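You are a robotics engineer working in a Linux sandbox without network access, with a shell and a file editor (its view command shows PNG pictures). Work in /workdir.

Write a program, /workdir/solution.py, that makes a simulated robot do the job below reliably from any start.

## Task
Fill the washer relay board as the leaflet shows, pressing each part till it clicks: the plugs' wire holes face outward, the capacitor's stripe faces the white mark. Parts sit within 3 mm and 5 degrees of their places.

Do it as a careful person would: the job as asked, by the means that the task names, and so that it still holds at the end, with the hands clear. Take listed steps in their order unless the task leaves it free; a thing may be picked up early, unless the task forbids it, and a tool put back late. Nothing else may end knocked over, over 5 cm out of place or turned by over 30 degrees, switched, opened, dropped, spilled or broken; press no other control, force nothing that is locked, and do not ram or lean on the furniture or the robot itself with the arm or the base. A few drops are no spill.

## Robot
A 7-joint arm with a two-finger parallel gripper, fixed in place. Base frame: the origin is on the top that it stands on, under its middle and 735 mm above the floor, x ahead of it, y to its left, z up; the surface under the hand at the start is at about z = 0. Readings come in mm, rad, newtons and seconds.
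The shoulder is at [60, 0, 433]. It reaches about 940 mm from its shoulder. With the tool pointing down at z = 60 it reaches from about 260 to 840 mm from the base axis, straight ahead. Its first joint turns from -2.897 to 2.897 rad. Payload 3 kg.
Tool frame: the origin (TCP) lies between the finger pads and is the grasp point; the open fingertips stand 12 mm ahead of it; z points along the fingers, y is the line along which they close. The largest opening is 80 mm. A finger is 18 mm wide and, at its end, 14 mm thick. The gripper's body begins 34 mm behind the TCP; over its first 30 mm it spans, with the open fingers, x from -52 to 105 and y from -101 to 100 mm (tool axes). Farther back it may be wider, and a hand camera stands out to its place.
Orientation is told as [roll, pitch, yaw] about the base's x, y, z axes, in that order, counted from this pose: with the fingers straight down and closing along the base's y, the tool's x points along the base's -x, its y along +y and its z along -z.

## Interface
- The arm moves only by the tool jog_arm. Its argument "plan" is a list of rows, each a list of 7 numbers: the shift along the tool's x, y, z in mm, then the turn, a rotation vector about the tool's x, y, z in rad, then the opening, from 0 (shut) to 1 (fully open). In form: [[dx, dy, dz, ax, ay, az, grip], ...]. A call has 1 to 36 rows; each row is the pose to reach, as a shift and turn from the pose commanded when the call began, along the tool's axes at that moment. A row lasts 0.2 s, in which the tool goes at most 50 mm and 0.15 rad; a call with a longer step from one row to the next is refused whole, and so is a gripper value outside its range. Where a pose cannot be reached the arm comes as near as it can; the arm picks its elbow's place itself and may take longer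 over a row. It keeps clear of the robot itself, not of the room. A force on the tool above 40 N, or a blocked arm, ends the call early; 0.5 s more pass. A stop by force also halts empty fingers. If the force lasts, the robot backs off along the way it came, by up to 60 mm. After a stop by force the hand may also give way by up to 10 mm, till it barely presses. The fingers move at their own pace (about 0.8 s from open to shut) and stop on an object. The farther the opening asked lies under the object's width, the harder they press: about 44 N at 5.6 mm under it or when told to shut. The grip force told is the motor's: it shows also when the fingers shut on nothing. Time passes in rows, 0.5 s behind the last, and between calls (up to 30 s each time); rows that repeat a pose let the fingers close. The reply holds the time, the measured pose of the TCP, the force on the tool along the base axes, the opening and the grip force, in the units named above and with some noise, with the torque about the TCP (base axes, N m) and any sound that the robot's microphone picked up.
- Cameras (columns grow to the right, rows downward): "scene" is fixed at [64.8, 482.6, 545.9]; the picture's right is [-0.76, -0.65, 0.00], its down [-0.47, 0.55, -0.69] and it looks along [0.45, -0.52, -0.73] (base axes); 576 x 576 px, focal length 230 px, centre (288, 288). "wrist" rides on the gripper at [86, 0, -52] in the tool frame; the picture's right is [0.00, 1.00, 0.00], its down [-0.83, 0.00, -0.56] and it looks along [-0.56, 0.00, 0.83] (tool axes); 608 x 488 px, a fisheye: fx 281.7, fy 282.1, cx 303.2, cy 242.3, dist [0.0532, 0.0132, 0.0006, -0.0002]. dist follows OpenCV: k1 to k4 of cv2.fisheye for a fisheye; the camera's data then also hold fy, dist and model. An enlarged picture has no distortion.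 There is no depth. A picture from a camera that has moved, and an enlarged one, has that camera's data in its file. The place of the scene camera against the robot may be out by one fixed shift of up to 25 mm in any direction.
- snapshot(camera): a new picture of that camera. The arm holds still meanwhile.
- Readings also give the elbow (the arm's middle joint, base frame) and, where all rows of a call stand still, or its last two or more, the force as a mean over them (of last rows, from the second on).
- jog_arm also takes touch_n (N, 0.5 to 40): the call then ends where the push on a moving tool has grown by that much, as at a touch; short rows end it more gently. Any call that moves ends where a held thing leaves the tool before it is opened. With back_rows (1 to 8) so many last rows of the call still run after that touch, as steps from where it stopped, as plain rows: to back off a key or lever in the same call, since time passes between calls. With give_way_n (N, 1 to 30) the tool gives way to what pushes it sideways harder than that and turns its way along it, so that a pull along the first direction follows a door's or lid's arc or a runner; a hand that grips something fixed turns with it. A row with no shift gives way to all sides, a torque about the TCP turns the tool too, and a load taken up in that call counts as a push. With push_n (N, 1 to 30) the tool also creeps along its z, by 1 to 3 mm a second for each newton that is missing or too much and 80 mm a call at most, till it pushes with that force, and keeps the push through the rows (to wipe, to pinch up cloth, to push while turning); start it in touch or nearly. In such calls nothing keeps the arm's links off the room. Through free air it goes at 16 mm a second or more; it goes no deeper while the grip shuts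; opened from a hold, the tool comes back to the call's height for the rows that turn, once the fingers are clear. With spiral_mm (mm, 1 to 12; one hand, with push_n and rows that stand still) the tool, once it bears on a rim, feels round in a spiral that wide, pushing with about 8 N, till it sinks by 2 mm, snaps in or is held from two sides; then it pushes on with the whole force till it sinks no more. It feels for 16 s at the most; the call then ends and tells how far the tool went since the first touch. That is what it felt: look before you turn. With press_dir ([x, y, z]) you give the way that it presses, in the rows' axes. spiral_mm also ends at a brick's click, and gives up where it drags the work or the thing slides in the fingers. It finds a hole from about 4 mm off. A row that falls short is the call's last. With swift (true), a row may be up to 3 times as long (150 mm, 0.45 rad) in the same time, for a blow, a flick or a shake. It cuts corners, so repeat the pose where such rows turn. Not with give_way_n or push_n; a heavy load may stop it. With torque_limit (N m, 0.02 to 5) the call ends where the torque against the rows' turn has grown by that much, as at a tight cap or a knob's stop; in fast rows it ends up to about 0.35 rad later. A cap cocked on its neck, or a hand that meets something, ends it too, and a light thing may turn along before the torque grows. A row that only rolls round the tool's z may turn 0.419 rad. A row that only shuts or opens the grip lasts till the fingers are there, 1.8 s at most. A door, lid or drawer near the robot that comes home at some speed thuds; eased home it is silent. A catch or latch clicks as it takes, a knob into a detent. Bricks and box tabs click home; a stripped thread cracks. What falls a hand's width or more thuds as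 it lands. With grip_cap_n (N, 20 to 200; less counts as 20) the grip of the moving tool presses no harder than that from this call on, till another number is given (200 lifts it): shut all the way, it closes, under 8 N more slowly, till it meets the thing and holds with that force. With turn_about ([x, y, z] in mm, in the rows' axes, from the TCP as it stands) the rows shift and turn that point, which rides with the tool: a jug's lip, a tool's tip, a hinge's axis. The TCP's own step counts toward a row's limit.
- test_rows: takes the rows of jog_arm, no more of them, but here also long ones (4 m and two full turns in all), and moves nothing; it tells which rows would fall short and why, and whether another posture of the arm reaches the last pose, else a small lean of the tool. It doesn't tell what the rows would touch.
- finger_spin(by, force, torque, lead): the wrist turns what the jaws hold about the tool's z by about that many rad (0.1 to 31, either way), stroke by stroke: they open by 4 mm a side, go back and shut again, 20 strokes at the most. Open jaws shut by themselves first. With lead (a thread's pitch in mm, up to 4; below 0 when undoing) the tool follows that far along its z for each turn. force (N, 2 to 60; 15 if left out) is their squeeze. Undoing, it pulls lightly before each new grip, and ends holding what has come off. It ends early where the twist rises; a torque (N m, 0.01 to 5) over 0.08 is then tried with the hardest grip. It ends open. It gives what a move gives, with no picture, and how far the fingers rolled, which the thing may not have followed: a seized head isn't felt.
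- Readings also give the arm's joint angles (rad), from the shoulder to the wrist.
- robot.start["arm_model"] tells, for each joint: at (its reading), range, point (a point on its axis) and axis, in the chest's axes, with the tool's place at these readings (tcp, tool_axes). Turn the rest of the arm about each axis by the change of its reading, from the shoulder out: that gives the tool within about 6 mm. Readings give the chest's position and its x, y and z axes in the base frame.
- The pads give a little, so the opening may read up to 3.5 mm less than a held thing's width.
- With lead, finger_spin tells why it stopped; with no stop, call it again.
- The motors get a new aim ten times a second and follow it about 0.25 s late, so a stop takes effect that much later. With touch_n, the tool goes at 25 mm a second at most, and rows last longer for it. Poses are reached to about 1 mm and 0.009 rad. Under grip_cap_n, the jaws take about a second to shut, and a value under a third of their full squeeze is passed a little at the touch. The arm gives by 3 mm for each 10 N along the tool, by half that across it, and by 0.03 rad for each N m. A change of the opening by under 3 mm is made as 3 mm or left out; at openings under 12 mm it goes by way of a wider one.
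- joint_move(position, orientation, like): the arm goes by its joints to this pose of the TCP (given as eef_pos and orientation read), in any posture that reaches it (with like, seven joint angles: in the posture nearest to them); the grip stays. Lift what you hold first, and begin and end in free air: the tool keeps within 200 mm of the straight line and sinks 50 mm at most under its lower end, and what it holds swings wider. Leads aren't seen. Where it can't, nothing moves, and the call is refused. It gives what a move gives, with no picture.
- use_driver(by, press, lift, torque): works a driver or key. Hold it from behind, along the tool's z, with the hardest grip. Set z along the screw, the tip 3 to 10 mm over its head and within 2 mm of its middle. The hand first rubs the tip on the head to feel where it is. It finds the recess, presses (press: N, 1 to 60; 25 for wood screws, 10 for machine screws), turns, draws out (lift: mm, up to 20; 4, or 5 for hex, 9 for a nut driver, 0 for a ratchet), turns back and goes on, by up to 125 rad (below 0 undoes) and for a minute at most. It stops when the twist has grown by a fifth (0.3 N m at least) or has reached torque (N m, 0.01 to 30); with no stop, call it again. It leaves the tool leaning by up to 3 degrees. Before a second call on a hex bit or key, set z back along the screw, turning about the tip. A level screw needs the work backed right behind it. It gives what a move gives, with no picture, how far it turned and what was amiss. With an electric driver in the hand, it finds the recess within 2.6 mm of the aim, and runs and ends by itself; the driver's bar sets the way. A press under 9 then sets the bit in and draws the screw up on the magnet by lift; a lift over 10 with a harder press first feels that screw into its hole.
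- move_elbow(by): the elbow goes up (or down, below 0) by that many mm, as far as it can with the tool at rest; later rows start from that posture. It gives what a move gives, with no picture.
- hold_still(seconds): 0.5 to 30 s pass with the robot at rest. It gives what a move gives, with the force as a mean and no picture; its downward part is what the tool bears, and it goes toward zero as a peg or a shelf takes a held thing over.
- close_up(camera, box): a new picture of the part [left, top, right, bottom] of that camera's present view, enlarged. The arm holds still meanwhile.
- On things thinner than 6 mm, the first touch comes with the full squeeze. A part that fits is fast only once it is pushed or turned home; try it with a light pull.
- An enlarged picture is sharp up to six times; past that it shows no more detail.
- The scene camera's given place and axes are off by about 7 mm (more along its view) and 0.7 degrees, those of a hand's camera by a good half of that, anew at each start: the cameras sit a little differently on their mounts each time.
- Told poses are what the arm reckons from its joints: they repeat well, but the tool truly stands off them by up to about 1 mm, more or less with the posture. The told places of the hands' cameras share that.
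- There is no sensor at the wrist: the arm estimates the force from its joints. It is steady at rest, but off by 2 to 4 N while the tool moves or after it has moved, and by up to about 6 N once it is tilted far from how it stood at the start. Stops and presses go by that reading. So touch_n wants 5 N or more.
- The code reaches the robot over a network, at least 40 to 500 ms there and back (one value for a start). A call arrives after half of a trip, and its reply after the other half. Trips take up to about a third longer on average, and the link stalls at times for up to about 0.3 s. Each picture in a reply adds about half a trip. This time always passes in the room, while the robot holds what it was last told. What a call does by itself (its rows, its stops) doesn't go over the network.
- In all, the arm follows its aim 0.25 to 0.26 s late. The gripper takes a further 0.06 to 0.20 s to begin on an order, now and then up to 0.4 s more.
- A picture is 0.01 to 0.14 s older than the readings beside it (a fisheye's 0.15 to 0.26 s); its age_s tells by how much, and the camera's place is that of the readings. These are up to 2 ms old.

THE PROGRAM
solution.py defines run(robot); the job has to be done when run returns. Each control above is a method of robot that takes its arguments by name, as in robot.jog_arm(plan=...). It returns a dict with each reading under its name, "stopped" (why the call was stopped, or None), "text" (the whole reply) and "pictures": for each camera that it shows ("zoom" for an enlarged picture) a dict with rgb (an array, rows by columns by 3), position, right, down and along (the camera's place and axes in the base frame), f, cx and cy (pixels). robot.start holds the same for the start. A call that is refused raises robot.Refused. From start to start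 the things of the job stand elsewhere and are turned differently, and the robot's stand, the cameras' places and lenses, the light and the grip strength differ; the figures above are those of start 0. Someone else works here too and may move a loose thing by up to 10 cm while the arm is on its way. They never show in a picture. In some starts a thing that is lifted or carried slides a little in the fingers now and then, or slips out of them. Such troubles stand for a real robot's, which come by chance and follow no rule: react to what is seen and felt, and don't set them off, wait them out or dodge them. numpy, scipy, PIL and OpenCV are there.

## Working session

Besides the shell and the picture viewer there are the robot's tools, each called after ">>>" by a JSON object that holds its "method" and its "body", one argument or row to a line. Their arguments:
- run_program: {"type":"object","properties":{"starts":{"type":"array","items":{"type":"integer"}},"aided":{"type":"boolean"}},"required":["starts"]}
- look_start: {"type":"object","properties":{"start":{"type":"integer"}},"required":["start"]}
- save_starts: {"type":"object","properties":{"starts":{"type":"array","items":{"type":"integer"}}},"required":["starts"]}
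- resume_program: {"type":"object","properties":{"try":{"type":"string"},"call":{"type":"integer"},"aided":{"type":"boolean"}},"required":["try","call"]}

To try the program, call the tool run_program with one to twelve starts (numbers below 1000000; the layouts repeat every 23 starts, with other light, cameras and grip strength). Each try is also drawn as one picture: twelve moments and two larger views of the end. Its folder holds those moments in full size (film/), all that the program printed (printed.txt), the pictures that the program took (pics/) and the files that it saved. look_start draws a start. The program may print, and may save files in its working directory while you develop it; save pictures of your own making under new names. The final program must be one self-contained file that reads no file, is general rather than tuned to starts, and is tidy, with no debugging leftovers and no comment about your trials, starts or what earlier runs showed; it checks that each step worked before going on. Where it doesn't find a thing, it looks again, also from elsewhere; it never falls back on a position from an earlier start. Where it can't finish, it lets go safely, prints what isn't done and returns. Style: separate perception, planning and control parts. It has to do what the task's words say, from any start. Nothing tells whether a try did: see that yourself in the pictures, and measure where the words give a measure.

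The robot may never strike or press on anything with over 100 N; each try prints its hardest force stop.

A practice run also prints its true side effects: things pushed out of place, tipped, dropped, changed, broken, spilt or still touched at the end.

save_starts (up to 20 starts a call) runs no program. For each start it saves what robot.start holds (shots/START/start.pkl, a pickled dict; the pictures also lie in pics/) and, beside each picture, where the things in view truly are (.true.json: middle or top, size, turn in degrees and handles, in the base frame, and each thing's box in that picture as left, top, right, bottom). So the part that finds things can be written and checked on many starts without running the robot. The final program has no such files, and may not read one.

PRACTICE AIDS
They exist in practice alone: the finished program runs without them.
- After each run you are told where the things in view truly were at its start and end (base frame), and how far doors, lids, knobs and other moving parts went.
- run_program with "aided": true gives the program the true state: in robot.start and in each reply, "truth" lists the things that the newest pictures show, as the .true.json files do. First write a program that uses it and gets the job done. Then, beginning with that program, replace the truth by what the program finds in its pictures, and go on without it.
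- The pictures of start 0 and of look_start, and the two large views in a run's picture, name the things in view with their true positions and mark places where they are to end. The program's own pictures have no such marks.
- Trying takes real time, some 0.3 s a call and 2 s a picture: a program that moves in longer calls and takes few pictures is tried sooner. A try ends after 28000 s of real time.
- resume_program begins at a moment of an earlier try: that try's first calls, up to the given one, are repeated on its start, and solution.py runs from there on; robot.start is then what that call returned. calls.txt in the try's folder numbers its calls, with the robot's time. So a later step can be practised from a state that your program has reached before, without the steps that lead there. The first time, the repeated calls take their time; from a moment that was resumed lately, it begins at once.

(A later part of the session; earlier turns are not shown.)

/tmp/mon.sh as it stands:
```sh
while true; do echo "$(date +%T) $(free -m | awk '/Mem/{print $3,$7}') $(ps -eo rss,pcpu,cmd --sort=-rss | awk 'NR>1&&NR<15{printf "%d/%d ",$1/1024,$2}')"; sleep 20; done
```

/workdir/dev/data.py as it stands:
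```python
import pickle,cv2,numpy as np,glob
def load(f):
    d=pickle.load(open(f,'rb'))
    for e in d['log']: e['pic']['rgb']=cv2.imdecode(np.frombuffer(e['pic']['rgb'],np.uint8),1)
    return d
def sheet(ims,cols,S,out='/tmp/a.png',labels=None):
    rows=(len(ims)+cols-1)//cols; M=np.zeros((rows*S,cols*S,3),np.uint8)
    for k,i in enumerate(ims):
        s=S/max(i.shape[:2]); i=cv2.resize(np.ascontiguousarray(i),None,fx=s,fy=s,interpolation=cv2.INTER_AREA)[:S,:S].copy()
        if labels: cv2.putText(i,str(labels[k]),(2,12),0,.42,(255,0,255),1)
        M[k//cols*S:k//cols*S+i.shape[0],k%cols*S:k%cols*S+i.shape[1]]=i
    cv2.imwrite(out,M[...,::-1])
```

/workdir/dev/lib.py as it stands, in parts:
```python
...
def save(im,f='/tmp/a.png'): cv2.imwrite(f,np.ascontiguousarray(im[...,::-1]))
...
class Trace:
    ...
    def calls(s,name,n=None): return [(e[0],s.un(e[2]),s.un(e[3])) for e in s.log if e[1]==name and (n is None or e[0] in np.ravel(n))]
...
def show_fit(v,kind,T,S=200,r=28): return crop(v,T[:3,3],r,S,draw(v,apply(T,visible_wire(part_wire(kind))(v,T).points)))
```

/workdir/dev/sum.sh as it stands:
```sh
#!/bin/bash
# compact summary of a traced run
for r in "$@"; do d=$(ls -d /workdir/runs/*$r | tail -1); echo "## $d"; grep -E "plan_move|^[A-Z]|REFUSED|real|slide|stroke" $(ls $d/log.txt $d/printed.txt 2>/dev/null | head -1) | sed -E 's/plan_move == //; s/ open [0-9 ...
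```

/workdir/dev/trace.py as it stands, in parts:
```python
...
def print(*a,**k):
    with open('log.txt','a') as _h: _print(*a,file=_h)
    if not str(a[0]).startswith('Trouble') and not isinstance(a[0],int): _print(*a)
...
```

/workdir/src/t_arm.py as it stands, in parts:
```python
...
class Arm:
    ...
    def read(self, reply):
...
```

>>> {"method": "run_program", "body": {
  "starts": [161,162,164,182,181,165,168,171,174,177],
  "aided": true
}}

```text
start 161: the program ran to its end; ended at 2858 s after 1214 calls; force stops 0; side effects: work tee was pushed out of place; picture: runs/018_start161/film.png
truly, at the start (base frame, mm): small transformer middle [62.0, 306.0, 22.0], turned -45.0 degrees; can capacitor middle [393.0, 18.0, 18.0], turned 61.0 degrees; heat sink middle [98.0, 272.0, 17.0], turned -152.0 degrees; heater relay middle [457.0, -131.0, 16.0], turned -10.0 degrees; cube relay middle [153.0, 306.0, 8.0], turned 158.0 degrees; cube relay middle [-10.0, 332.0, 11.0], turned -154.0 degrees; cube relay middle [398.0, -125.0, 17.0], turned 77.0 degrees; round buzzer middle [101.0, 350.0, 8.0], turned -19.0 degrees; fuse carrier middle [380.0, -100.0, 18.0], turned 45.0 degrees; red terminal plug middle [451.0, -208.0, 7.0], turned -64.0 degrees; white terminal plug middle [-29.0, 298.0, 7.0], turned -137.0 degrees; blue terminal plug middle [398.0, -52.0, 16.0], turned -136.0 degrees; relay board leaflet middle [655.0, 54.0, 133.0], turned -33.0 degrees; washer relay board middle [244.0, 81.0, 22.0], turned -45.0 degrees; relay fixture plate middle [244.0, 81.0, 13.0], turned -45.0 degrees
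truly, at the end (base frame, mm): 
Not done: C1, T1, K4, HS, K1, K2, K3, F1, BZ, J3, J2, J1

start 162: the program ran to its end; ended at 3843 s after 1501 calls; force stops 0; side effects: none; picture: runs/018_start162/film.png
truly, at the start (base frame, mm): small transformer middle [44.0, 330.0, 22.0], turned 128.0 degrees; can capacitor middle [313.0, 40.0, 18.0], turned 131.0 degrees; heat sink middle [-75.0, 330.0, 12.0], turned -156.0 degrees; heater relay middle [418.0, -146.0, 16.0], turned -81.0 degrees; cube relay middle [117.0, 251.0, 20.0], turned 135.0 degrees; cube relay middle [71.0, 297.0, 20.0], turned 135.0 degrees; cube relay middle [369.0, -75.0, 17.0], turned 39.0 degrees; round buzzer middle [110.0, 346.0, 8.0], turned 123.0 degrees; fuse carrier middle [474.0, -78.0, 15.0], turned 16.0 degrees; red terminal plug middle [410.0, -97.0, 16.0], turned 21.0 degrees; white terminal plug middle [-29.0, 375.0, 7.0], turned -132.0 degrees; blue terminal plug middle [311.0, -55.0, 16.0], turned -76.0 degrees; relay board leaflet middle [660.0, 113.0, 133.0], turned -55.0 degrees; washer relay board middle [209.0, 117.0, 22.0], turned -45.0 degrees
truly, at the end (base frame, mm): small transformer middle [193.0, 196.0, 35.0], turned 133.0 degrees; can capacitor middle [227.0, 162.0, 37.0], turned -45.0 degrees; heat sink middle [258.0, 130.0, 35.0], turned 133.0 degrees; heater relay middle [291.0, 94.0, 33.0], turned -47.0 degrees; cube relay middle [167.0, 168.0, 33.0], turned 134.0 degrees; cube relay middle [198.0, 135.0, 33.0], turned 133.0 degrees; cube relay middle [229.0, 103.0, 33.0], turned 133.0 degrees; round buzzer middle [156.0, 622.0, 8.0], turned 123.0 degrees; fuse carrier middle [135.0, 144.0, 31.0], turned -47.0 degrees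; red terminal plug middle [409.0, -98.0, 16.0], turned 20.0 degrees; white terminal plug middle [8.0, 404.0, 7.0], turned -141.0 degrees; blue terminal plug middle [312.0, -52.0, 16.0], turned -77.0 degrees; washer relay board middle [214.0, 122.0, 22.0], turned -47.0 degrees; relay fixture plate middle [213.0, 122.0, 13.0], turned -47.0 degrees
Not done: BZ, J3, J2, J1

start 164: the program ran to its end; ended at 2059 s after 1097 calls; force stops 1, the hardest at 43 N; side effects: none; picture: runs/018_start164/film.png
truly, at the start (base frame, mm): small transformer middle [7.0, 348.0, 14.0], turned -146.0 degrees; can capacitor middle [381.0, 22.0, 18.0], turned -170.0 degrees; heat sink middle [30.0, 273.0, 17.0], turned 59.0 degrees; heater relay middle [462.0, -191.0, 11.0], turned 44.0 degrees; cube relay middle [130.0, 321.0, 13.0], turned 165.0 degrees; cube relay middle [106.0, 262.0, 20.0], turned 135.0 degrees; cube relay middle [479.0, -52.0, 17.0], turned -50.0 degrees; round buzzer middle [113.0, 360.0, 8.0], turned 144.0 degrees; fuse carrier middle [420.0, -86.0, 15.0], turned 86.0 degrees; red terminal plug middle [426.0, -146.0, 19.0], turned -135.0 degrees; white terminal plug middle [-56.0, 275.0, 7.0], turned 174.0 degrees; blue terminal plug middle [349.0, -40.0, 16.0], turned 108.0 degrees; relay board leaflet middle [662.0, 58.0, 133.0], turned -41.0 degrees; yellow towel middle [598.0, -232.0, 24.0], its own corners [[551.0, -160.0, 3.0], [655.0, -183.0, 5.0], [727.0, -315.0, 13.0], [569.0, -170.0, 40.0]], 24% lying open; washer relay board middle [244.0, 81.0, 22.0], turned -45.0 degrees; relay fixture plate middle [244.0, 81.0, 13.0], turned -45.0 degrees
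truly, at the end (base frame, mm): small transformer middle [264.0, 129.0, 35.0], turned -48.0 degrees; can capacitor middle [297.0, 95.0, 37.0], turned -48.0 degrees; heat sink middle [327.0, 63.0, 35.0], turned -48.0 degrees; heater relay middle [360.0, 26.0, 33.0], turned -48.0 degrees; cube relay middle [267.0, 69.0, 33.0], turned -47.0 degrees; cube relay middle [237.0, 103.0, 33.0], turned 132.0 degrees; cube relay middle [297.0, 36.0, 33.0], turned -48.0 degrees; round buzzer middle [329.0, 0.0, 30.0], turned -19.0 degrees; fuse carrier middle [204.0, 79.0, 31.0], turned 132.0 degrees; red terminal plug middle [453.0, -182.0, 19.0], turned -138.0 degrees; white terminal plug middle [-56.0, 275.0, 7.0], turned 174.0 degrees; blue terminal plug middle [345.0, -89.0, 16.0], turned -110.0 degrees; washer relay board middle [282.0, 55.0, 22.0], turned -48.0 degrees; relay fixture plate middle [282.0, 54.0, 13.0], turned -48.0 degrees; relay board leaflet middle [662.0, 58.0, 133.0], turned -41.0 degrees
Not done: J3, J2, J1

start 182: the program ran to its end; ended at 1970 s after 990 calls; force stops 0; side effects: none; picture: runs/018_start182/film.png
truly, at the start (base frame, mm): small transformer middle [-9.0, 377.0, 22.0], turned -45.0 degrees; can capacitor middle [331.0, 81.0, 18.0], turned 159.0 degrees; heat sink middle [-76.0, 370.0, 17.0], turned -49.0 degrees; heater relay middle [409.0, -80.0, 16.0], turned 19.0 degrees; cube relay middle [21.0, 402.0, 17.0], turned 137.0 degrees; cube relay middle [35.0, 332.0, 20.0], turned 135.0 degrees; cube relay middle [418.0, -25.0, 17.0], turned 171.0 degrees; round buzzer middle [76.0, 354.0, 17.0], turned -16.0 degrees; fuse carrier middle [363.0, 49.0, 15.0], turned -36.0 degrees; red terminal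 plug middle [403.0, -177.0, 7.0], turned -60.0 degrees; white terminal plug middle [-157.0, 319.0, 7.0], turned -22.0 degrees; blue terminal plug middle [253.0, 45.0, 16.0], turned 124.0 degrees; relay board leaflet middle [588.0, 81.0, 133.0], turned -38.0 degrees; yellow towel middle [527.0, -161.0, 24.0], its own corners [[481.0, -89.0, 3.0], [584.0, -113.0, 5.0], [656.0, -245.0, 13.0], [498.0, -99.0, 40.0]], 24% lying open; washer relay board middle [173.0, 152.0, 22.0], turned -45.0 degrees; relay fixture plate middle [173.0, 152.0, 13.0], turned -45.0 degrees
truly, at the end (base frame, mm): small transformer middle [154.0, 227.0, 35.0], turned -48.0 degrees; can capacitor middle [188.0, 192.0, 37.0], turned -48.0 degrees; heat sink middle [218.0, 160.0, 35.0], turned 132.0 degrees; heater relay middle [251.0, 124.0, 33.0], turned -48.0 degrees; cube relay middle [188.0, 133.0, 33.0], turned -48.0 degrees; cube relay middle [128.0, 200.0, 33.0], turned 132.0 degrees; cube relay middle [158.0, 166.0, 33.0], turned -48.0 degrees; round buzzer middle [220.0, 98.0, 30.0], turned 176.0 degrees; fuse carrier middle [95.0, 176.0, 31.0], turned 132.0 degrees; red terminal plug middle [126.0, 142.0, 32.0], turned -49.0 degrees; white terminal plug middle [156.0, 109.0, 32.0], turned -48.0 degrees; blue terminal plug middle [189.0, 73.0, 32.0], turned -48.0 degrees; washer relay board middle [173.0, 152.0, 22.0], turned -48.0 degrees; relay fixture plate middle [173.0, 152.0, 13.0], turned -48.0 degrees
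The board is filled.

start 181: the program ran to its end; ended at 1276 s after 819 calls; force stops 0; side effects: none; picture: runs/018_start181/film.png
truly, at the start (base frame, mm): can capacitor middle [273.0, -81.0, 18.0], turned -176.0 degrees; heat sink middle [250.0, 382.0, 17.0], turned -63.0 degrees; heater relay middle [169.0, -238.0, 16.0], turned 73.0 degrees; cube relay middle [308.0, 360.0, 17.0], turned -93.0 degrees; cube relay middle [260.0, 310.0, 20.0], turned 90.0 degrees; cube relay middle [292.0, -227.0, 17.0], turned 151.0 degrees; fuse carrier middle [205.0, -125.0, 15.0], turned -100.0 degrees; red terminal plug middle [261.0, -281.0, 7.0], turned -62.0 degrees; blue terminal plug middle [167.0, -77.0, 16.0], turned -178.0 degrees; relay board leaflet middle [524.0, -183.0, 133.0], turned -98.0 degrees; washer relay board middle [230.0, 85.0, 22.0], turned -90.0 degrees; relay fixture plate middle [230.0, 85.0, 13.0], turned -90.0 degrees
truly, at the end (base frame, mm): small transformer middle [270.0, 153.0, 35.0], turned -89.0 degrees; can capacitor middle [273.0, 105.0, 37.0], turned -89.0 degrees; heat sink middle [273.0, 61.0, 35.0], turned 91.0 degrees; heater relay middle [274.0, 12.0, 33.0], turned 91.0 degrees; cube relay middle [233.0, 60.0, 33.0], turned 91.0 degrees; cube relay middle [232.0, 150.0, 33.0], turned 91.0 degrees; cube relay middle [233.0, 105.0, 33.0], turned -88.0 degrees; round buzzer middle [234.0, 12.0, 30.0], turned 86.0 degrees; fuse carrier middle [192.0, 154.0, 31.0], turned 91.0 degrees; red terminal plug middle [192.0, 108.0, 32.0], turned -88.0 degrees; white terminal plug middle [193.0, 64.0, 32.0], turned -88.0 degrees; blue terminal plug middle [194.0, 15.0, 32.0], turned -89.0 degrees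; washer relay board middle [235.0, 85.0, 22.0], turned -89.0 degrees; relay fixture plate middle [235.0, 85.0, 13.0], turned -89.0 degrees; relay board leaflet middle [524.0, -183.0, 133.0], turned -98.0 degrees
The board is filled.

start 165: the program ran to its end; ended at 1956 s after 877 calls; force stops 0; side effects: none; picture: runs/018_start165/film.png
truly, at the start (base frame, mm): small transformer middle [260.0, 173.0, 22.0], turned -90.0 degrees; can capacitor middle [372.0, -453.0, 9.0], turned -47.0 degrees; heat sink middle [164.0, 233.0, 14.0], turned 24.0 degrees; heater relay middle [98.0, -509.0, 7.0], turned 21.0 degrees; cube relay middle [269.0, 110.0, 17.0], turned -118.0 degrees; cube relay middle [252.0, 241.0, 8.0], turned -126.0 degrees; cube relay middle [260.0, -340.0, 20.0], turned 90.0 degrees; round buzzer middle [198.0, 45.0, 17.0], turned 90.0 degrees; fuse carrier middle [208.0, -330.0, 15.0], turned -48.0 degrees; red terminal plug middle [193.0, -428.0, 16.0], turned -176.0 degrees; white terminal plug middle [213.0, 205.0, 16.0], turned 180.0 degrees; blue terminal plug middle [307.0, -334.0, 16.0], turned 77.0 degrees; relay board leaflet middle [547.0, -345.0, 133.0], turned -86.0 degrees; washer relay board middle [230.0, -115.0, 22.0], turned -90.0 degrees; relay fixture plate middle [230.0, -115.0, 13.0], turned -90.0 degrees
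truly, at the end (base frame, mm): small transformer middle [272.0, -46.0, 35.0], turned -89.0 degrees; can capacitor middle [275.0, -94.0, 37.0], turned -88.0 degrees; heat sink middle [165.0, 235.0, 12.0], turned 23.0 degrees; heater relay middle [278.0, -187.0, 33.0], turned 91.0 degrees; cube relay middle [272.0, 111.0, 17.0], turned -116.0 degrees; cube relay middle [249.0, 239.0, 8.0], turned -125.0 degrees; cube relay middle [274.0, -339.0, 20.0], turned 91.0 degrees; round buzzer middle [202.0, 44.0, 17.0], turned 91.0 degrees; fuse carrier middle [222.0, -330.0, 15.0], turned -46.0 degrees; red terminal plug middle [209.0, -429.0, 16.0], turned -175.0 degrees; white terminal plug middle [213.0, 205.0, 16.0], turned -179.0 degrees; blue terminal plug middle [320.0, -332.0, 16.0], turned 78.0 degrees; washer relay board middle [238.0, -115.0, 22.0], turned -89.0 degrees; relay fixture plate middle [238.0, -115.0, 13.0], turned -89.0 degrees; relay board leaflet middle [547.0, -345.0, 133.0], turned -86.0 degrees
Not done: HS, K1, K2, K3, F1, BZ, J3, J2, J1

start 168: the program ran to its end; ended at 1360 s after 789 calls; force stops 0; side effects: none; picture: runs/018_start168/film.png
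truly, at the start (base frame, mm): small transformer middle [260.0, 173.0, 22.0], turned -90.0 degrees; can capacitor middle [278.0, -284.0, 18.0], turned 16.0 degrees; heat sink middle [198.0, 110.0, 22.0], turned 0.0 degrees; heater relay middle [260.0, -405.0, 20.0], turned 0.0 degrees; cube relay middle [324.0, 118.0, 12.0], turned -46.0 degrees; cube relay middle [260.0, 110.0, 20.0], turned 90.0 degrees; cube relay middle [210.0, -371.0, 17.0], turned 175.0 degrees; round buzzer middle [300.0, 167.0, 17.0], turned 90.0 degrees; fuse carrier middle [304.0, -396.0, 15.0], turned -122.0 degrees; red terminal plug middle [221.0, -436.0, 16.0], turned -122.0 degrees; blue terminal plug middle [167.0, -294.0, 16.0], turned 134.0 degrees; relay board leaflet middle [503.0, -399.0, 133.0], turned -86.0 degrees; washer relay board middle [230.0, -115.0, 22.0], turned -90.0 degrees; relay fixture plate middle [230.0, -115.0, 13.0], turned -90.0 degrees; yellow towel middle [259.0, -587.0, 24.0], its own corners [[277.0, -503.0, 3.0], [333.0, -593.0, 5.0], [291.0, -737.0, 13.0], [282.0, -522.0, 40.0]], 24% lying open
truly, at the end (base frame, mm): small transformer middle [266.0, -47.0, 35.0], turned -90.0 degrees; can capacitor middle [268.0, -95.0, 37.0], turned -89.0 degrees; heat sink middle [268.0, -139.0, 35.0], turned 90.0 degrees; heater relay middle [268.0, -188.0, 33.0], turned -90.0 degrees; cube relay middle [228.0, -139.0, 33.0], turned -90.0 degrees; cube relay middle [228.0, -49.0, 33.0], turned 90.0 degrees; cube relay middle [228.0, -94.0, 33.0], turned -90.0 degrees; round buzzer middle [228.0, -187.0, 30.0], turned 32.0 degrees; fuse carrier middle [188.0, -45.0, 31.0], turned -91.0 degrees; red terminal plug middle [188.0, -91.0, 32.0], turned -90.0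 degrees; white terminal plug middle [188.0, -135.0, 32.0], turned -89.0 degrees; blue terminal plug middle [188.0, -184.0, 32.0], turned -90.0 degrees; washer relay board middle [230.0, -115.0, 22.0], turned -90.0 degrees; relay fixture plate middle [230.0, -115.0, 13.0], turned -90.0 degrees; relay board leaflet middle [503.0, -399.0, 133.0], turned -86.0 degrees
The board is filled.

start 171: the program ran to its end; ended at 733 s after 417 calls; force stops 0; side effects: none; picture: runs/018_start171/film.png
truly, at the start (base frame, mm): small transformer middle [260.0, 73.0, 22.0], turned -90.0 degrees; can capacitor middle [330.0, -565.0, 9.0], turned -33.0 degrees; heat sink middle [188.0, 99.0, 17.0], turned 92.0 degrees; heater relay middle [221.0, -518.0, 16.0], turned -45.0 degrees; cube relay middle [260.0, -55.0, 20.0], turned 90.0 degrees; cube relay middle [260.0, 10.0, 20.0], turned 90.0 degrees; cube relay middle [181.0, -472.0, 17.0], turned -115.0 degrees; round buzzer middle [198.0, -55.0, 17.0], turned 90.0 degrees; fuse carrier middle [198.0, -440.0, 18.0], turned 0.0 degrees; red terminal plug middle [181.0, -539.0, 16.0], turned -58.0 degrees; white terminal plug middle [222.0, 88.0, 16.0], turned -10.0 degrees; blue terminal plug middle [170.0, -399.0, 16.0], turned 123.0 degrees; washer relay board middle [230.0, -215.0, 22.0], turned -90.0 degrees; relay fixture plate middle [230.0, -215.0, 13.0], turned -90.0 degrees; relay board leaflet middle [516.0, -533.0, 133.0], turned -107.0 degrees
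truly, at the end (base frame, mm): small transformer middle [263.0, 73.0, 22.0], turned -89.0 degrees; can capacitor middle [118.0, -448.0, 9.0], turned -140.0 degrees; heat sink middle [190.0, 97.0, 17.0], turned 93.0 degrees; heater relay middle [238.0, -519.0, 16.0], turned -44.0 degrees; cube relay middle [266.0, -55.0, 20.0], turned 91.0 degrees; cube relay middle [264.0, 10.0, 20.0], turned 91.0 degrees; cube relay middle [197.0, -474.0, 17.0], turned -113.0 degrees; round buzzer middle [204.0, -57.0, 17.0], turned 91.0 degrees; fuse carrier middle [213.0, -442.0, 18.0], turned 1.0 degrees; red terminal plug middle [199.0, -541.0, 16.0], turned -57.0 degrees; white terminal plug middle [224.0, 87.0, 16.0], turned -9.0 degrees; blue terminal plug middle [184.0, -402.0, 16.0], turned 125.0 degrees; washer relay board middle [240.0, -216.0, 22.0], turned -89.0 degrees; relay fixture plate middle [240.0, -216.0, 13.0], turned -89.0 degrees; relay board leaflet middle [516.0, -533.0, 133.0], turned -107.0 degrees
Not done: C1, T1, K4, HS, K1, K2, K3, F1, BZ, J3, J2, J1

start 174: the program ran to its end; ended at 1252 s after 789 calls; force stops 0; side effects: none; picture: runs/018_start174/film.png
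truly, at the start (base frame, mm): small transformer middle [226.0, 264.0, 22.0], turned -176.0 degrees; can capacitor middle [261.0, -153.0, 18.0], turned -76.0 degrees; heat sink middle [198.0, 210.0, 22.0], turned 0.0 degrees; heater relay middle [33.0, -400.0, 7.0], turned -151.0 degrees; cube relay middle [260.0, 145.0, 20.0], turned 90.0 degrees; cube relay middle [260.0, 210.0, 20.0], turned 90.0 degrees; cube relay middle [303.0, -316.0, 17.0], turned 65.0 degrees; round buzzer middle [356.0, 195.0, 8.0], turned 162.0 degrees; fuse carrier middle [262.0, -234.0, 15.0], turned -135.0 degrees; red terminal plug middle [221.0, -331.0, 16.0], turned 88.0 degrees; white terminal plug middle [206.0, 319.0, 16.0], turned 38.0 degrees; blue terminal plug middle [261.0, -187.0, 16.0], turned -143.0 degrees; relay board leaflet middle [490.0, -310.0, 133.0], turned -104.0 degrees; washer relay board middle [230.0, -15.0, 22.0], turned -90.0 degrees; relay fixture plate middle [230.0, -15.0, 13.0], turned -90.0 degrees
truly, at the end (base frame, mm): small transformer middle [266.0, 53.0, 35.0], turned 90.0 degrees; can capacitor middle [268.0, 5.0, 37.0], turned -90.0 degrees; heat sink middle [268.0, -39.0, 35.0], turned -90.0 degrees; heater relay middle [268.0, -88.0, 33.0], turned 90.0 degrees; cube relay middle [228.0, 51.0, 33.0], turned 90.0 degrees; cube relay middle [228.0, 6.0, 33.0], turned 90.0 degrees; cube relay middle [228.0, -39.0, 33.0], turned -90.0 degrees; round buzzer middle [228.0, -87.0, 30.0], turned 129.0 degrees; fuse carrier middle [188.0, 55.0, 31.0], turned -90.0 degrees; red terminal plug middle [188.0, 9.0, 32.0], turned -90.0 degrees; white terminal plug middle [188.0, -35.0, 32.0], turned -90.0 degrees; blue terminal plug middle [188.0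, -84.0, 32.0], turned -90.0 degrees; washer relay board middle [230.0, -15.0, 22.0], turned -90.0 degrees; relay fixture plate middle [230.0, -15.0, 13.0], turned -90.0 degrees; relay board leaflet middle [490.0, -310.0, 133.0], turned -104.0 degrees
The board is filled.

start 177: the program ran to its end; ended at 1417 s after 816 calls; force stops 0; side effects: none; picture: runs/018_start177/film.png
truly, at the start (base frame, mm): small transformer middle [260.0, 73.0, 22.0], turned -90.0 degrees; can capacitor middle [308.0, -543.0, 18.0], turned 31.0 degrees; heat sink middle [198.0, 10.0, 22.0], turned 0.0 degrees; heater relay middle [211.0, -543.0, 16.0], turned -62.0 degrees; cube relay middle [260.0, -55.0, 20.0], turned 90.0 degrees; cube relay middle [204.0, 112.0, 17.0], turned 90.0 degrees; cube relay middle [273.0, -428.0, 17.0], turned 95.0 degrees; round buzzer middle [198.0, -55.0, 17.0], turned 90.0 degrees; fuse carrier middle [267.0, -487.0, 15.0], turned -6.0 degrees; red terminal plug middle [266.0, -521.0, 16.0], turned -22.0 degrees; white terminal plug middle [198.0, 70.0, 19.0], turned -90.0 degrees; blue terminal plug middle [324.0, -494.0, 11.0], turned -167.0 degrees; washer relay board middle [230.0, -215.0, 22.0], turned -90.0 degrees; relay fixture plate middle [230.0, -215.0, 13.0], turned -90.0 degrees
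truly, at the end (base frame, mm): small transformer middle [266.0, -147.0, 35.0], turned 90.0 degrees; can capacitor middle [268.0, -195.0, 37.0], turned -90.0 degrees; heat sink middle [268.0, -239.0, 35.0], turned -90.0 degrees; heater relay middle [268.0, -288.0, 33.0], turned 90.0 degrees; cube relay middle [228.0, -149.0, 33.0], turned 90.0 degrees; cube relay middle [228.0, -194.0, 33.0], turned -90.0 degrees; cube relay middle [228.0, -239.0, 33.0], turned 90.0 degrees; round buzzer middle [228.0, -287.0, 30.0], turned 56.0 degrees; fuse carrier middle [188.0, -145.0, 31.0], turned -90.0 degrees; red terminal plug middle [188.0, -191.0, 32.0], turned -90.0 degrees; white terminal plug middle [188.0, -235.0, 32.0], turned -90.0 degrees; blue terminal plug middle [188.0, -284.0, 32.0], turned -90.0 degrees; washer relay board middle [230.0, -215.0, 22.0], turned -90.0 degrees; relay fixture plate middle [230.0, -215.0, 13.0], turned -90.0 degrees; relay board leaflet middle [470.0, -514.0, 133.0], turned -86.0 degrees
The board is filled.
```

```bash
cd /workdir; pkill -f mon.sh; sort -k2 -n /tmp/mon.txt | tail -2; grep -H " real " runs/018*/log.txt; W=150 dev/sum.sh 018_start171 | head -70
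```

```text
04:21:08 2271 1713 247/11 246/14 246/11 244/12 242/11 237/12 234/11 232/9 231/11 227/11 23/0 18/0 16/0 
04:21:28 2271 1713 247/11 246/14 246/11 244/12 242/11 237/12 234/11 232/9 231/11 227/11 22/0 18/0 16/0 
runs/018_start161/log.txt:1192 real 6876 cpu 1282 robot 2858.2 MB 350
runs/018_start162/log.txt:1501 real 6953 cpu 1428 robot 3842.7 MB 342
runs/018_start164/log.txt:1097 real 5546 cpu 925 robot 2058.8 MB 355
runs/018_start165/log.txt:877 real 4840 cpu 752 robot 1955.9 MB 350
runs/018_start168/log.txt:788 real 2787 cpu 273 robot 1360.4 MB 353
runs/018_start171/log.txt:417 real 1523 cpu 228 robot 733.0 MB 345
runs/018_start174/log.txt:787 real 2577 cpu 242 robot 1252.1 MB 350
runs/018_start177/log.txt:814 real 2723 cpu 231 robot 1416.9 MB 348
runs/018_start181/log.txt:814 real 2710 cpu 295 robot 1276.0 MB 351
runs/018_start182/log.txt:990 real 3806 cpu 412 robot 1969.4 MB 347
## /workdir/runs/018_start171
156 C1 capacitor SET -14>-14 to (21 -441 23) [4s]
182 C1 capacitor SET -30>47 to (14 -443 19) [4s]
211 C1 capacitor FIT 0>0 to (268 -194 42) 
Trouble: the arm didn't get there (the held thing left the tool; the commanded pose is now the measured one).
227 measure_board stroke-> (-0,0,0.0)
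257 C1 capacitor SET 0>0 to (21 -351 28) 
Trouble: the capacitor isn't as it was.
268 measure_board stroke-> (0,0,0.0)
268 C1 capacitor SET 0>0 to (21 -351 28) 
Trouble: the capacitor isn't as it was.
276 measure_board stroke-> (0,0,0.0)
276 C1 capacitor SET 0>0 to (21 -351 28) 
Trouble: the capacitor isn't as it was.
284 measure_board stroke-> (0,-0,0.0)
284 plan_slide [(0, -80, 30, '0')] grief 4.3 [10s]
294 measure_board stroke-> (-0,27,-0.0)
294 plan_slide [] grief 0.0 [4s]
294 C1 capacitor SET 0>0 to (51 -350 28) 
Trouble: the capacitor isn't as it was.
302 measure_board stroke-> (-0,28,-0.1)
302 C1 capacitor SET 0>0 to (51 -350 28) 
Trouble: the capacitor isn't as it was.
310 measure_board stroke-> (-0,28,-0.1)
310 C1 capacitor SET 0>0 to (51 -350 28) [5s]
Trouble: the capacitor isn't as it was.
318 measure_board stroke-> (0,27,-0.1)
318 C1 capacitor SET 0>0 to (51 -350 28) [5s]
Trouble: the capacitor isn't as it was.
326 measure_board stroke-> (-0,28,-0.1)
326 C1 capacitor SET 0>0 to (51 -350 28) 
Trouble: the capacitor isn't as it was.
334 measure_board stroke-> (-0,27,-0.1)
334 C1 capacitor SET 0>0 to (51 -350 28) 
Trouble: the capacitor isn't as it was.
342 measure_board stroke-> (-0,28,-0.0)
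342 C1 capacitor SET 0>0 to (51 -350 28) 
Trouble: the capacitor isn't as it was.
350 measure_board stroke-> (-0,27,-0.0)
350 plan_slide [] grief 0.0 [5s]
350 C1 capacitor SET 0>0 to (51 -350 28) 
Trouble: the capacitor isn't as it was.
358 measure_board stroke-> (0,27,-0.1)
358 C1 capacitor SET 0>0 to (51 -350 28) 
Trouble: the capacitor isn't as it was.
366 measure_board stroke-> (0,27,-0.1)
366 C1 capacitor SET 0>0 to (51 -350 28) 
Trouble: the capacitor isn't as it was.
374 measure_board stroke-> (0,27,-0.0)
374 C1 capacitor SET 0>0 to (51 -350 28) 
Trouble: the capacitor isn't as it was.
382 measure_board stroke-> (0,27,-0.1)
382 C1 capacitor SET 0>0 to (51 -350 28) 
Trouble: the capacitor isn't as it was.
390 measure_board stroke-> (-0,27,-0.1)
390 C1 capacitor SET 0>0 to (51 -350 28) 
Trouble: the capacitor isn't as it was.
398 measure_board stroke-> (-0,28,-0.0)
398 C1 capacitor SET 0>0 to (51 -350 28) 
Trouble: the capacitor isn't as it was.
406 measure_board stroke-> (0,27,-0.1)
406 plan_slide [(0, 80, 20, '0')] grief 2.4 [12s]
415 measure_board stroke-> (1,10,1.4)
415 plan_slide [] grief 0.3 [11s]
Not done: C1, T1, K4, HS, K1, K2, K3, F1, BZ, J3, J2, J1
417 real 1523 cpu 228 robot 733.0 MB 345
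```

```bash
cd /workdir && awk '$1>=182 && $1<=290 || /^Trouble/' runs/018_start171/log.txt | head -52 | cut -c1-210
```

```text
182 read_part capacitor v[179, 182] 0.75 SURE (21.6 -441.2 9.0) tilt 90 yaw 136.5 | true can capac d(-0.4 0.8 -0.0) tilt 90 yaw -44.0 
182 plan_move == C1 capacitor SET tilt -30>47 open 32 to (14 -443 19) [4s]
189 relocate capacitor 0.82 d(0.3 1.1 -0.0) 0.6 
197 locate_held capacitor 0.80 d(-0.0 -0.1 -0.1)(-0.0 0.2 -0.1) | true can capac d(-0.0 0.1 1.4) tilt 13 yaw -40.0 
199     jog_arm {'touch_n': 6} [14.5, -442.5, 20.3] F [1.1, 0.3, 0.8] w 16.8 row 6: the force on the tool changed by as much as was asked  
205 face_stripe 1.00 turned 40 yaw -40 
205 read_part capacitor v[205] 0.85 (17.6 -441.2 15.0) tilt 0 yaw -40.3 | true can capac d(0.6 0.8 0.0) tilt 0 yaw -40.0 
211 face_stripe 1.96 turned 42 yaw -40 
211 read_part capacitor v[205, 211] 0.86 SURE (17.6 -441.4 15.0) tilt 0 yaw -40.0 | true can capac d(0.6 0.6 -0.0) tilt 0 yaw -40.0 
211 plan_move == C1 capacitor FIT tilt 0>0 open 32 to (268 -194 42) 
215 relocate capacitor 0.88 d(-0.2 -0.0 -0.0) 0.0 
220     joint_move {} [128.4, -406.6, 62.9] F [0.0, -0.1, -0.8] w 0.0 the held thing left the tool  
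Trouble: the arm didn't get there (the held thing left the tool; the commanded pose is now the measured one).
227 fit_board 0.70 (-0.2 0.2 0.1)(-0.0 0.0 0.0) 
227 measure_board stroke-> (-0,0,0.0)
239 scan capaci:0.84(187 -283) capaci:0.74(118 -447) capaci:0.71(185 -289) capaci:0.57(221 -292)
242 read_part capacitor v[242] 0.80 (187.1 -283.6 34.5) tilt 95 yaw 1.4 | true blue term d(17.1 115.4 18.5) tilt 90 yaw 123.0 
248 orient capacitor 0.00 9.00 
248 read_part capacitor v[242, 248] 0.75 (189.2 -282.9 18.6) tilt 91 yaw 1.4 | true blue term d(19.2 116.1 2.6) tilt 90 yaw 123.0 
248 read_part capacitor v[248] 0.63 (188.4 -277.2 31.7) tilt 90 yaw 0.2 | true blue term d(18.4 121.8 15.7) tilt 90 yaw 123.0 
254 orient capacitor 0.00 9.00 
254 read_part capacitor v[248, 254] 0.67 (187.3 -277.5 23.6) tilt 62 yaw 4.4 | true blue term d(17.3 121.5 7.6) tilt 90 yaw 123.0 
254 read_part capacitor v[254] 0.63 (189.2 -287.5 32.4) tilt 90 yaw 0.3 | true blue term d(19.2 111.5 16.4) tilt 90 yaw 123.0 
257 orient capacitor 0.00 9.00 
257 read_part capacitor v[248, 254, 257] 0.76 (192.8 -284.4 19.7) tilt 88 yaw -2.2 | true blue term d(22.8 114.6 3.7) tilt 90 yaw 123.0 [7s]
257 read_part capacitor v[257] 0.74 (190.1 -286.6 22.1) tilt 87 yaw -1.7 | true blue term d(20.1 112.4 6.1) tilt 90 yaw 123.0 
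257 go_look NO WAY to (190 -287 22) from (-1.375 0.291 0.059 2.721 0.881 0.489 -2.873) w 39.9 hand 37 arm 109
257 plan_move == C1 capacitor SET tilt 0>0 open 45 to (21 -351 28) 
264 relocate capacitor 0.77 d(-3.0 3.3 0.0) 4.3 
Trouble: the capacitor isn't as it was.
265     jog_arm {'touch_n': 20} [190.6, -286.7, 102.5] F [1.1, 0.1, -1.3] w 45.1   
268 fit_board 0.70 (0.2 0.0 0.3)(0.0 0.0 0.0) 
268 measure_board stroke-> (0,0,0.0)
268 go_look NO WAY to (190 -287 22) from (-1.216 0.194 -0.021 2.756 -2.049 -0.253 -2.320) w 45.1 hand 37 arm 61
268 plan_move == C1 capacitor SET tilt 0>0 open 45 to (21 -351 28) 
272 relocate capacitor 0.78 d(-3.0 3.8 0.0) 4.4 
Trouble: the capacitor isn't as it was.
273     jog_arm {'touch_n': 20} [190.3, -286.2, 102.5] F [0.8, 1.2, -0.3] w 45.1   
276 fit_board 0.70 (-0.1 0.2 0.3)(-0.0 0.1 0.0) 
276 measure_board stroke-> (0,0,0.0)
276 go_look NO WAY to (190 -287 22) from (-1.262 0.194 0.030 2.745 -2.105 -0.244 -2.255) w 45.1 hand 37 arm 62
276 plan_move == C1 capacitor SET tilt 0>0 open 45 to (21 -351 28) 
280 relocate capacitor 0.79 d(-3.0 3.7 -0.0) 4.7 
Trouble: the capacitor isn't as it was.
281     jog_arm {'touch_n': 20} [190.3, -286.8, 102.8] F [0.5, 0.3, 0.0] w 45.1   
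284 fit_board 0.69 (-0.0 -0.0 0.2)(0.1 0.0 -0.0) 
284 measure_board stroke-> (0,-0,0.0)
284 go_look NO WAY to (190 -287 22) from (-1.230 0.195 0.003 2.740 -2.108 -0.251 -2.246) w 45.1 hand 37 arm 63
284 plan_slide [(0, -80, 30, '0')] grief 4.3 [10s]
289     jog_arm {'touch_n': 37.0} [164.8, -214.4, 15.1] F [-10.3, 1.4, 1.0] w 0.0   
Trouble: the capacitor isn't as it was.
Trouble: the capacitor isn't as it was.
```

```bash
cd /workdir && W=110 dev/sum.sh 018_start165 | grep -v measure_board | uniq -c -f1 | head -60
```

```text
      1 ## /workdir/runs/018_start165
      1 213 C1 capacitor SET 46>-31 to (55 -335 19) 
      1 242 C1 capacitor FIT 0>0 to (267 -95 42) 
      1 262 T1 transformer FIT 0>0 to (265 -47 42) 
      1 281 K4 heater relay SET -30>47 to (55 -452 16) 
      1 314 K4 heater relay FIT 0>0 to (267 -188 42) 
      1 334 HS heat sink SET 28>28 to (410 170 26) [4s]
      1 Trouble: the fingers didn't close on the heat sink as they should.
      1 361 HS heat sink SET 28>28 to (409 170 26) [3s]
      1 Trouble: the heat sink isn't as it was.
      1 386 HS heat sink SET 28>28 to (409 170 26) 
      1 Trouble: the heat sink isn't as it was.
      1 411 HS heat sink SET 28>28 to (409 170 26) 
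      1 Trouble: the heat sink isn't as it was.
      1 434 HS heat sink SET 28>28 to (409 170 26) [4s]
      1 Trouble: the heat sink isn't as it was.
      1 459 HS heat sink SET 28>28 to (409 170 27) [8s]
      1 Trouble: the heat sink isn't as it was.
      1 485 plan_slide [(70, -80, 40, '-14')] grief 9.8 [8s]
      1 504 plan_slide [] grief 0.0 
      1 504 HS heat sink SET 28>28 to (439 140 26) 
      1 Trouble: the heat sink isn't as it was.
      1 525 HS heat sink SET 28>28 to (439 140 25) 
      1 Trouble: the heat sink isn't as it was.
      1 548 HS heat sink SET 28>28 to (439 140 27) 
      1 Trouble: the heat sink isn't as it was.
      1 571 HS heat sink SET 28>28 to (439 140 25) 
      1 Trouble: the heat sink isn't as it was.
      1 595 HS heat sink SET 28>28 to (439 170 25) [3s]
      1 Trouble: the heat sink isn't as it was.
      1 618 HS heat sink SET 28>28 to (439 170 26) [3s]
      1 Trouble: the heat sink isn't as it was.
      1 641 HS heat sink SET 28>28 to (439 140 26) 
      1 Trouble: the heat sink isn't as it was.
      1 665 plan_slide [] grief 0.0 [5s]
      1 665 HS heat sink SET 28>28 to (439 140 26) 
      1 Trouble: the heat sink isn't as it was.
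      1 688 HS heat sink SET 28>28 to (439 140 26) 
      1 Trouble: the heat sink isn't as it was.
      1 711 HS heat sink SET 28>28 to (439 140 26) 
      1 Trouble: the heat sink isn't as it was.
      1 734 HS heat sink SET 28>28 to (439 140 26) [3s]
      1 Trouble: the heat sink isn't as it was.
      1 758 HS heat sink SET 28>28 to (439 140 26) 
      1 Trouble: the heat sink isn't as it was.
      1 782 HS heat sink SET 28>28 to (439 140 26) 
      1 Trouble: the heat sink isn't as it was.
      1 805 HS heat sink SET 28>28 to (439 170 26) 
      1 Trouble: the heat sink isn't as it was.
      1 829 plan_slide [(70, 80, 30, '0')] grief 3.0 [6s]
      1 829 - heat sink SET 28>28 to (439 170 26) 
      1 Trouble: the heat sink isn't as it was.
      1 852 plan_slide [(70, 80, 30, '0')] grief 3.1 [5s]
      1 875 plan_slide [] grief 0.1 
      1 Not done: HS, K1, K2, K3, F1, BZ, J3, J2, J1
      1 877 real 4840 cpu 752 robot 1955.9 MB 350
```

```bash
cd /workdir && grep -n "heat sink" runs/018_start165/log.txt | head -32 | cut -c1-200; cat src/h_spots.py; sed -n 1,140p src/d_views.py
```

```text
35:160 read_part heat sink v[160] 0.84 (162.8 232.7 13.6) tilt 67 yaw 24.6 | true heat sink d(-1.2 -0.3 -0.4) tilt 57 yaw 24.0 [6s]
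36:167 read_part heat sink v[160, 167] 0.67 SURE (163.0 232.6 13.6) tilt 62 yaw 23.1 | true heat sink d(-1.0 -0.4 -0.4) tilt 57 yaw 24.0 [22s]
81:334 plan_move == HS heat sink SET tilt 28>28 open 45 to (410 170 26) [4s]
82:339 relocate heat sink 0.58 d(0.1 0.6 0.0) 3.0 
83:Trouble: the fingers didn't close on the heat sink as they should.
87:355 read_part heat sink v[355] 0.88 (162.7 232.0 12.2) tilt 8 yaw -154.7 | true heat sink d(-0.3 -1.0 -0.8) tilt 57 yaw 25.0 [4s]
88:361 read_part heat sink v[355, 361] 0.62 SURE (162.0 233.7 11.7) tilt 74 yaw 22.7 | true heat sink d(-1.0 0.7 -1.3) tilt 57 yaw 25.0 [20s]
89:361 plan_move == HS heat sink SET tilt 28>28 open 49 to (409 170 26) [3s]
90:369 relocate heat sink 0.00 d(-1.4 3.9 -0.0) 8.3 
91:Trouble: the heat sink isn't as it was.
95:380 read_part heat sink v[380] 0.88 (163.1 231.3 12.1) tilt 9 yaw 25.7 | true heat sink d(0.1 -1.7 -0.9) tilt 57 yaw 25.0 [8s]
96:386 read_part heat sink v[380, 386] 0.63 SURE (162.0 233.8 11.9) tilt 75 yaw 22.9 | true heat sink d(-1.0 0.8 -1.1) tilt 57 yaw 25.0 [21s]
97:386 plan_move == HS heat sink SET tilt 28>28 open 49 to (409 170 26) 
98:394 relocate heat sink 0.00 d(-1.4 2.6 -0.0) 8.3 
99:Trouble: the heat sink isn't as it was.
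103:405 read_part heat sink v[405] 0.88 (162.7 232.0 12.4) tilt 8 yaw -154.6 | true heat sink d(-0.3 -1.0 -0.6) tilt 57 yaw 25.0 [9s]
104:411 read_part heat sink v[405, 411] 0.73 SURE (162.9 233.0 12.9) tilt 57 yaw 25.3 | true heat sink d(-0.1 -0.0 -0.1) tilt 57 yaw 25.0 [83s]
105:411 plan_move == HS heat sink SET tilt 28>28 open 50 to (409 170 26) 
106:418 relocate heat sink 0.01 d(-1.2 1.4 0.0) 3.6 
107:Trouble: the heat sink isn't as it was.
111:429 read_part heat sink v[429] 0.71 (163.7 231.0 12.1) tilt 0 yaw 26.6 | true heat sink d(0.7 -2.0 -0.9) tilt 57 yaw 25.0 [6s]
112:434 read_part heat sink v[429, 434] 0.73 SURE (162.9 233.7 12.8) tilt 59 yaw 25.4 | true heat sink d(-0.1 0.7 -0.2) tilt 57 yaw 25.0 [65s]
113:434 plan_move == HS heat sink SET tilt 28>28 open 50 to (409 170 26) [4s]
114:441 relocate heat sink -0.00 d(-1.4 0.6 -0.0) 4.3 
115:Trouble: the heat sink isn't as it was.
119:452 read_part heat sink v[452] 0.86 (162.5 233.1 12.4) tilt 9 yaw 25.2 | true heat sink d(-0.5 0.1 -0.6) tilt 57 yaw 25.0 [8s]
120:459 read_part heat sink v[452, 459] 0.66 SURE (162.3 233.6 12.1) tilt 63 yaw 23.6 | true heat sink d(-0.7 0.6 -0.9) tilt 57 yaw 25.0 [23s]
121:459 plan_move == HS heat sink SET tilt 28>28 open 50 to (409 170 27) [8s]
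122:467 relocate heat sink 0.00 d(-1.2 1.1 -0.0) 4.7 
123:Trouble: the heat sink isn't as it was.
127:478 read_part heat sink v[478] 0.88 (162.9 232.0 12.4) tilt 9 yaw 25.2 | true heat sink d(-0.1 -1.0 -0.6) tilt 57 yaw 25.0 [4s]
128:485 read_part heat sink v[478, 485] 0.69 SURE (163.0 233.4 12.8) tilt 67 yaw 25.3 | true heat sink d(0.0 0.4 -0.2) tilt 57 yaw 25.0 [22s]


# ======================================================================================
# Perception: small things that stand out from the bench
# ======================================================================================

SPOT_STEP = 1.5


@dataclass
class Spot:
    """A place where a part may lie, and the kinds that its colour allows."""
    point: np.ndarray
    strength: float
    kinds: list


def standing_out(looks, shown):
    """For each cell of a map, how much it differs from the cells round it along every line through it."""
    least = np.full(shown.shape, np.inf, np.float32)
    for angle in np.arange(12) * 15 * DEG:
        offset = np.array([np.cos(angle), np.sin(angle)]) * 23 / SPOT_STEP
        ends = []
        for way in (1, -1):
            shift = np.float32([[1, 0, way * offset[0]], [0, 1, way * offset[1]]])
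            other, known = (cv2.warpAffine(image, shift, shown.shape[::-1]) for image in (looks, shown))
            ends.append(np.linalg.norm(other - looks, axis=-1) * (known > 0.99))
        least = np.minimum(least, 0.75 * np.maximum(*ends) + 0.25 * np.minimum(*ends))
    return least * (shown > 0.99)


def find_spots(view, board, around, reach, screens=()):
    """The spots within reach of a place, the clearest first."""
    ground = ground_points(pose(board[:3, :3], (*around[:2], 0)), reach, reach, SPOT_STEP, 16)
    colours = view.colours(ground)
    shown = cv2.erode(view.shows(ground, screens).astype(np.float32), np.ones((5, 5)))
    tone = np.log(colours.mean(-1) + 16)
    ripple = np.abs(tone - cv2.medianBlur(tone, 3))
    looks = cv2.GaussianBlur(np.dstack([tone, 1.3 * tints(colours), 3 * ripple]), (0, 0), 2.4 / SPOT_STEP)
    strength = cv2.GaussianBlur(standing_out(looks, shown), (0, 0), 3.5 / SPOT_STEP)
    peaks = (strength > 0.1) & (strength == ndimage.maximum_filter(strength, int(17 / SPOT_STEP)))
    shares = {colour: cv2.GaussianBlur(likeness(colours, colour), (0, 0), 3 / SPOT_STEP) for colour in HUES}
    spots = []
    for cell in zip(*np.nonzero(peaks)):
        colour = max(shares, key=lambda name: shares[name][cell])
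        coloured = [kind for kind in KINDS if kind.colour == colour and shares[colour][cell] > 0.2]
        neutral = [kind for kind in KINDS if (kind.colour not in HUES or kind is CAPACITOR) and shares[colour][cell] < 0.6]
        spots.append(Spot(ground[cell], strength[cell], list(dict.fromkeys(coloured + neutral))))
    return sorted(spots, key=lambda spot: -spot.strength)


# ======================================================================================
# Perception: pictures, and fitting wire models to them
# ======================================================================================

CAMERA_MOUNT = pose(turn(Y * -0.5974) @ turn(Z * np.pi / 2), (86.4, 0, -51.8))
HAND_BLUR = 2.5
# For each colour its hue and that hue's half width in degrees, and its least saturation.
HUES = {"orange": (22, 8, 0.36), "yellow": (49, 7, 0.4), "green": (137, 25, 0.17), "red": (-3, 13, 0.3),
        "blue": (226, 13, 0.3)}


def nudge(change):
    """The pose of a small shift and turn, given as six numbers."""
    return pose(turn(change[3:6]), change[:3])


class Lens:
    """What all pictures of the hand's camera share: the error of its mount and its colour cast."""

    def __init__(self):
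        self.error = np.zeros(6)
        self.balance = np.ones(3, np.float32)


class View:
    """One picture of the hand's camera, with the hand as it stood."""

    def __init__(self, picture, lens, tool, opening):
        self.rgb, self.lens, self.tool, self.opening = np.asarray(picture["rgb"]), lens, tool, opening
        axes = np.column_stack([picture[name] for name in ("right", "down", "along")])
        self.told = pose(Rotation.from_matrix(axes).as_matrix(), picture["position"])
        self.focal = np.array([picture["f"], picture.get("fy", picture["f"])], float)
        self.centre = np.array([picture["cx"], picture["cy"]], float)
        self.bend = picture.get("dist") if "fish" in str(picture.get("model")) else None

    @property
    def camera(self):
        return self.told @ nudge(self.lens.error)

    @property
    def eye(self):
        return self.camera[:3, 3]

    def pixels(self, points, camera=None):
        seen = apply(inverse(self.camera if camera is None else camera), points)
        if self.bend is None:
            return seen[..., :2] / np.maximum(seen[..., 2:], 1e-3) * self.focal + self.centre
        angle = np.arctan2(np.linalg.norm(seen[..., :2], axis=-1, keepdims=True), seen[..., 2:])
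        radius = angle * (1 + sum(k * angle ** (2 * n + 2) for n, k in enumerate(self.bend)))
        return unit(seen[..., :2]) * radius * self.focal + self.centre

    def scale(self, point):
        """Pixels to a millimetre at a point."""
        offset = point - self.told[:3, 3]
        return self.focal[0] / (max(offset @ self.told[:3, 2], 20) if self.bend is None else np.linalg.norm(offset))

    def covers(self, pixels, border=2):
        inside = ((pixels > border) & (pixels < np.array(self.rgb.shape[1::-1]) - 1 - border)).all(-1)
        return inside if self.bend is None else inside & (np.linalg.norm(pixels - self.centre, axis=-1) < 322)

    def shows(self, points, screens=()):
        """Whether points lie in the picture with neither the hand, the robot nor a screen before them."""
        shown, eye = self.covers(self.pixels(points)), self.eye
        hand = [box.grown(HAND_BLUR).placed(self.tool) for box in finger_boxes(self.opening) + HAND_BODY[:1]]
        for box in [*hand, *BASE_BOXES, *screens]:
            shown &= ~box.hides(points, eye)
        return shown

    def layer(self, name):
        """The picture as "tones", whose contrast counts alike in light and shade, as "hues", in which shadows
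        and creases have no edges, or as its likeness to a named colour."""
        if name == "tones":
            return cv2.GaussianBlur(np.log(self.rgb.astype(np.float32) + 24), (0, 0), 0.8)
        if name == "hues":
            return cv2.GaussianBlur(tints(self.rgb), (0, 0), 1.2)
        return likeness(cv2.GaussianBlur(self.rgb * self.lens.balance, (0, 0), 1.0), name)[..., None]

    def colours(self, points):
        """The colours seen at points, freed from the camera's cast."""
        return sample(self.rgb, self.pixels(points)).astype(np.float32) * self.lens.balance


def tints(colours):
    """Red and blue against green, on a logarithmic scale: a colour without its brightness."""
    tones = np.log(np.asarray(colours, np.float32) + 8)
    return tones[..., ::2] - tones[..., 1:2]


def ramp(values, zero, one):
    return np.clip((values - zero) / (one - zero), 0, 1)


def likeness(image, colour):
    """How much each pixel of a balanced picture looks like a colour, from 0 to 1."""
    hue, saturation, value = cv2.split(cv2.cvtColor(image / np.float32(255), cv2.COLOR_RGB2HSV))
    if colour in HUES:
        middle, width, palest = HUES[colour]
        return (ramp(np.abs(wrap(hue - middle, 360)), width + 2, width - 2) * ramp(saturation, palest - 0.05, palest + 0.05)
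                * ramp(value, 0.04, 0.08))
    light = value / np.percentile(value[::4, ::4], 75)
    warmth = (image[..., 0] - image[..., 2]) / (255 * value + 8)
    if colour == "black":
        return np.maximum(ramp(light, 0.42, 0.25), ramp(np.abs(warmth), 0.12, 0.06) * ramp(light, 0.95, 0.55))
    return ramp(warmth, -0.02, 0.04) * ramp(saturation, 0.3, 0.2) * ramp(light, 0.3, 0.55)


def sample(image, pixels):
    flat = np.asarray(pixels, np.float32).reshape(-1, 2)
    padded = np.zeros((-(-len(flat) // 1024) * 1024 or 1024, 2), np.float32)
    padded[:len(flat)] = flat
    values = cv2.remap(image, padded.reshape(-1, 1024, 2), None, cv2.INTER_LINEAR, borderMode=cv2.BORDER_REPLICATE)
    return values.reshape(len(padded), -1)[:len(flat)].reshape(*np.shape(pixels)[:-1], *image.shape[2:])


@dataclass
class Wire:
    """Points on the edges of a body, each with the edge's direction and the normals of its two faces."""
    points: np.ndarray
    tangents: np.ndarray
    normals: np.ndarray
    smooth: np.ndarray

    @staticmethod
    def joined(wires):
        return Wire(*map(np.concatenate, zip(*(vars(wire).values() for wire in wires))))

    @staticmethod
    def line(start, end, normals, step, smooth=False):
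        count = max(1, round(np.linalg.norm(end - start) / step))
        points = start + (end - start) * ((np.arange(count) + 0.5) / count)[:, None]
        return Wire(points, np.tile(unit(end - start), (count, 1)), np.tile(normals, (count, 1, 1)),
                    np.full(count, smooth))

    @staticmethod
    def prism(outline, low, high, step):
        """A convex outline, anticlockwise, drawn up from one height to another."""
        corners = np.column_stack([outline, np.zeros(len(outline))])
```

```bash
cd /workdir && cat > /tmp/v3.py <<'E'
exec(open('/workdir/dev/lib.py').read())
T=Trace('018_start171'); row=[]
for n,a,r in T.calls('read_part',[242,257])[:2]:
    for v in a[1]: row.append(show_fit(v,a[0],r[0],250,36))
n,a,r=T.calls('relocate',[264])[0]; row.append(show_fit(a[1],a[0],r[0],250,36))
T=Trace('018_start165'); row2=[]
for n,a,r in T.calls('read_part',[411]):
    for v in a[1]: row2.append(show_fit(v,a[0],r[0],250,36))
for n,a,r in T.calls('relocate',[339,369,418]): row2.append(show_fit(a[1],a[0],a[2],250,36))
print(len(row),len(row2)); save(np.vstack([np.hstack(row[:5]),np.hstack(row2[:5])]))
E
python3 /tmp/v3.py
```

```text
5 5
```

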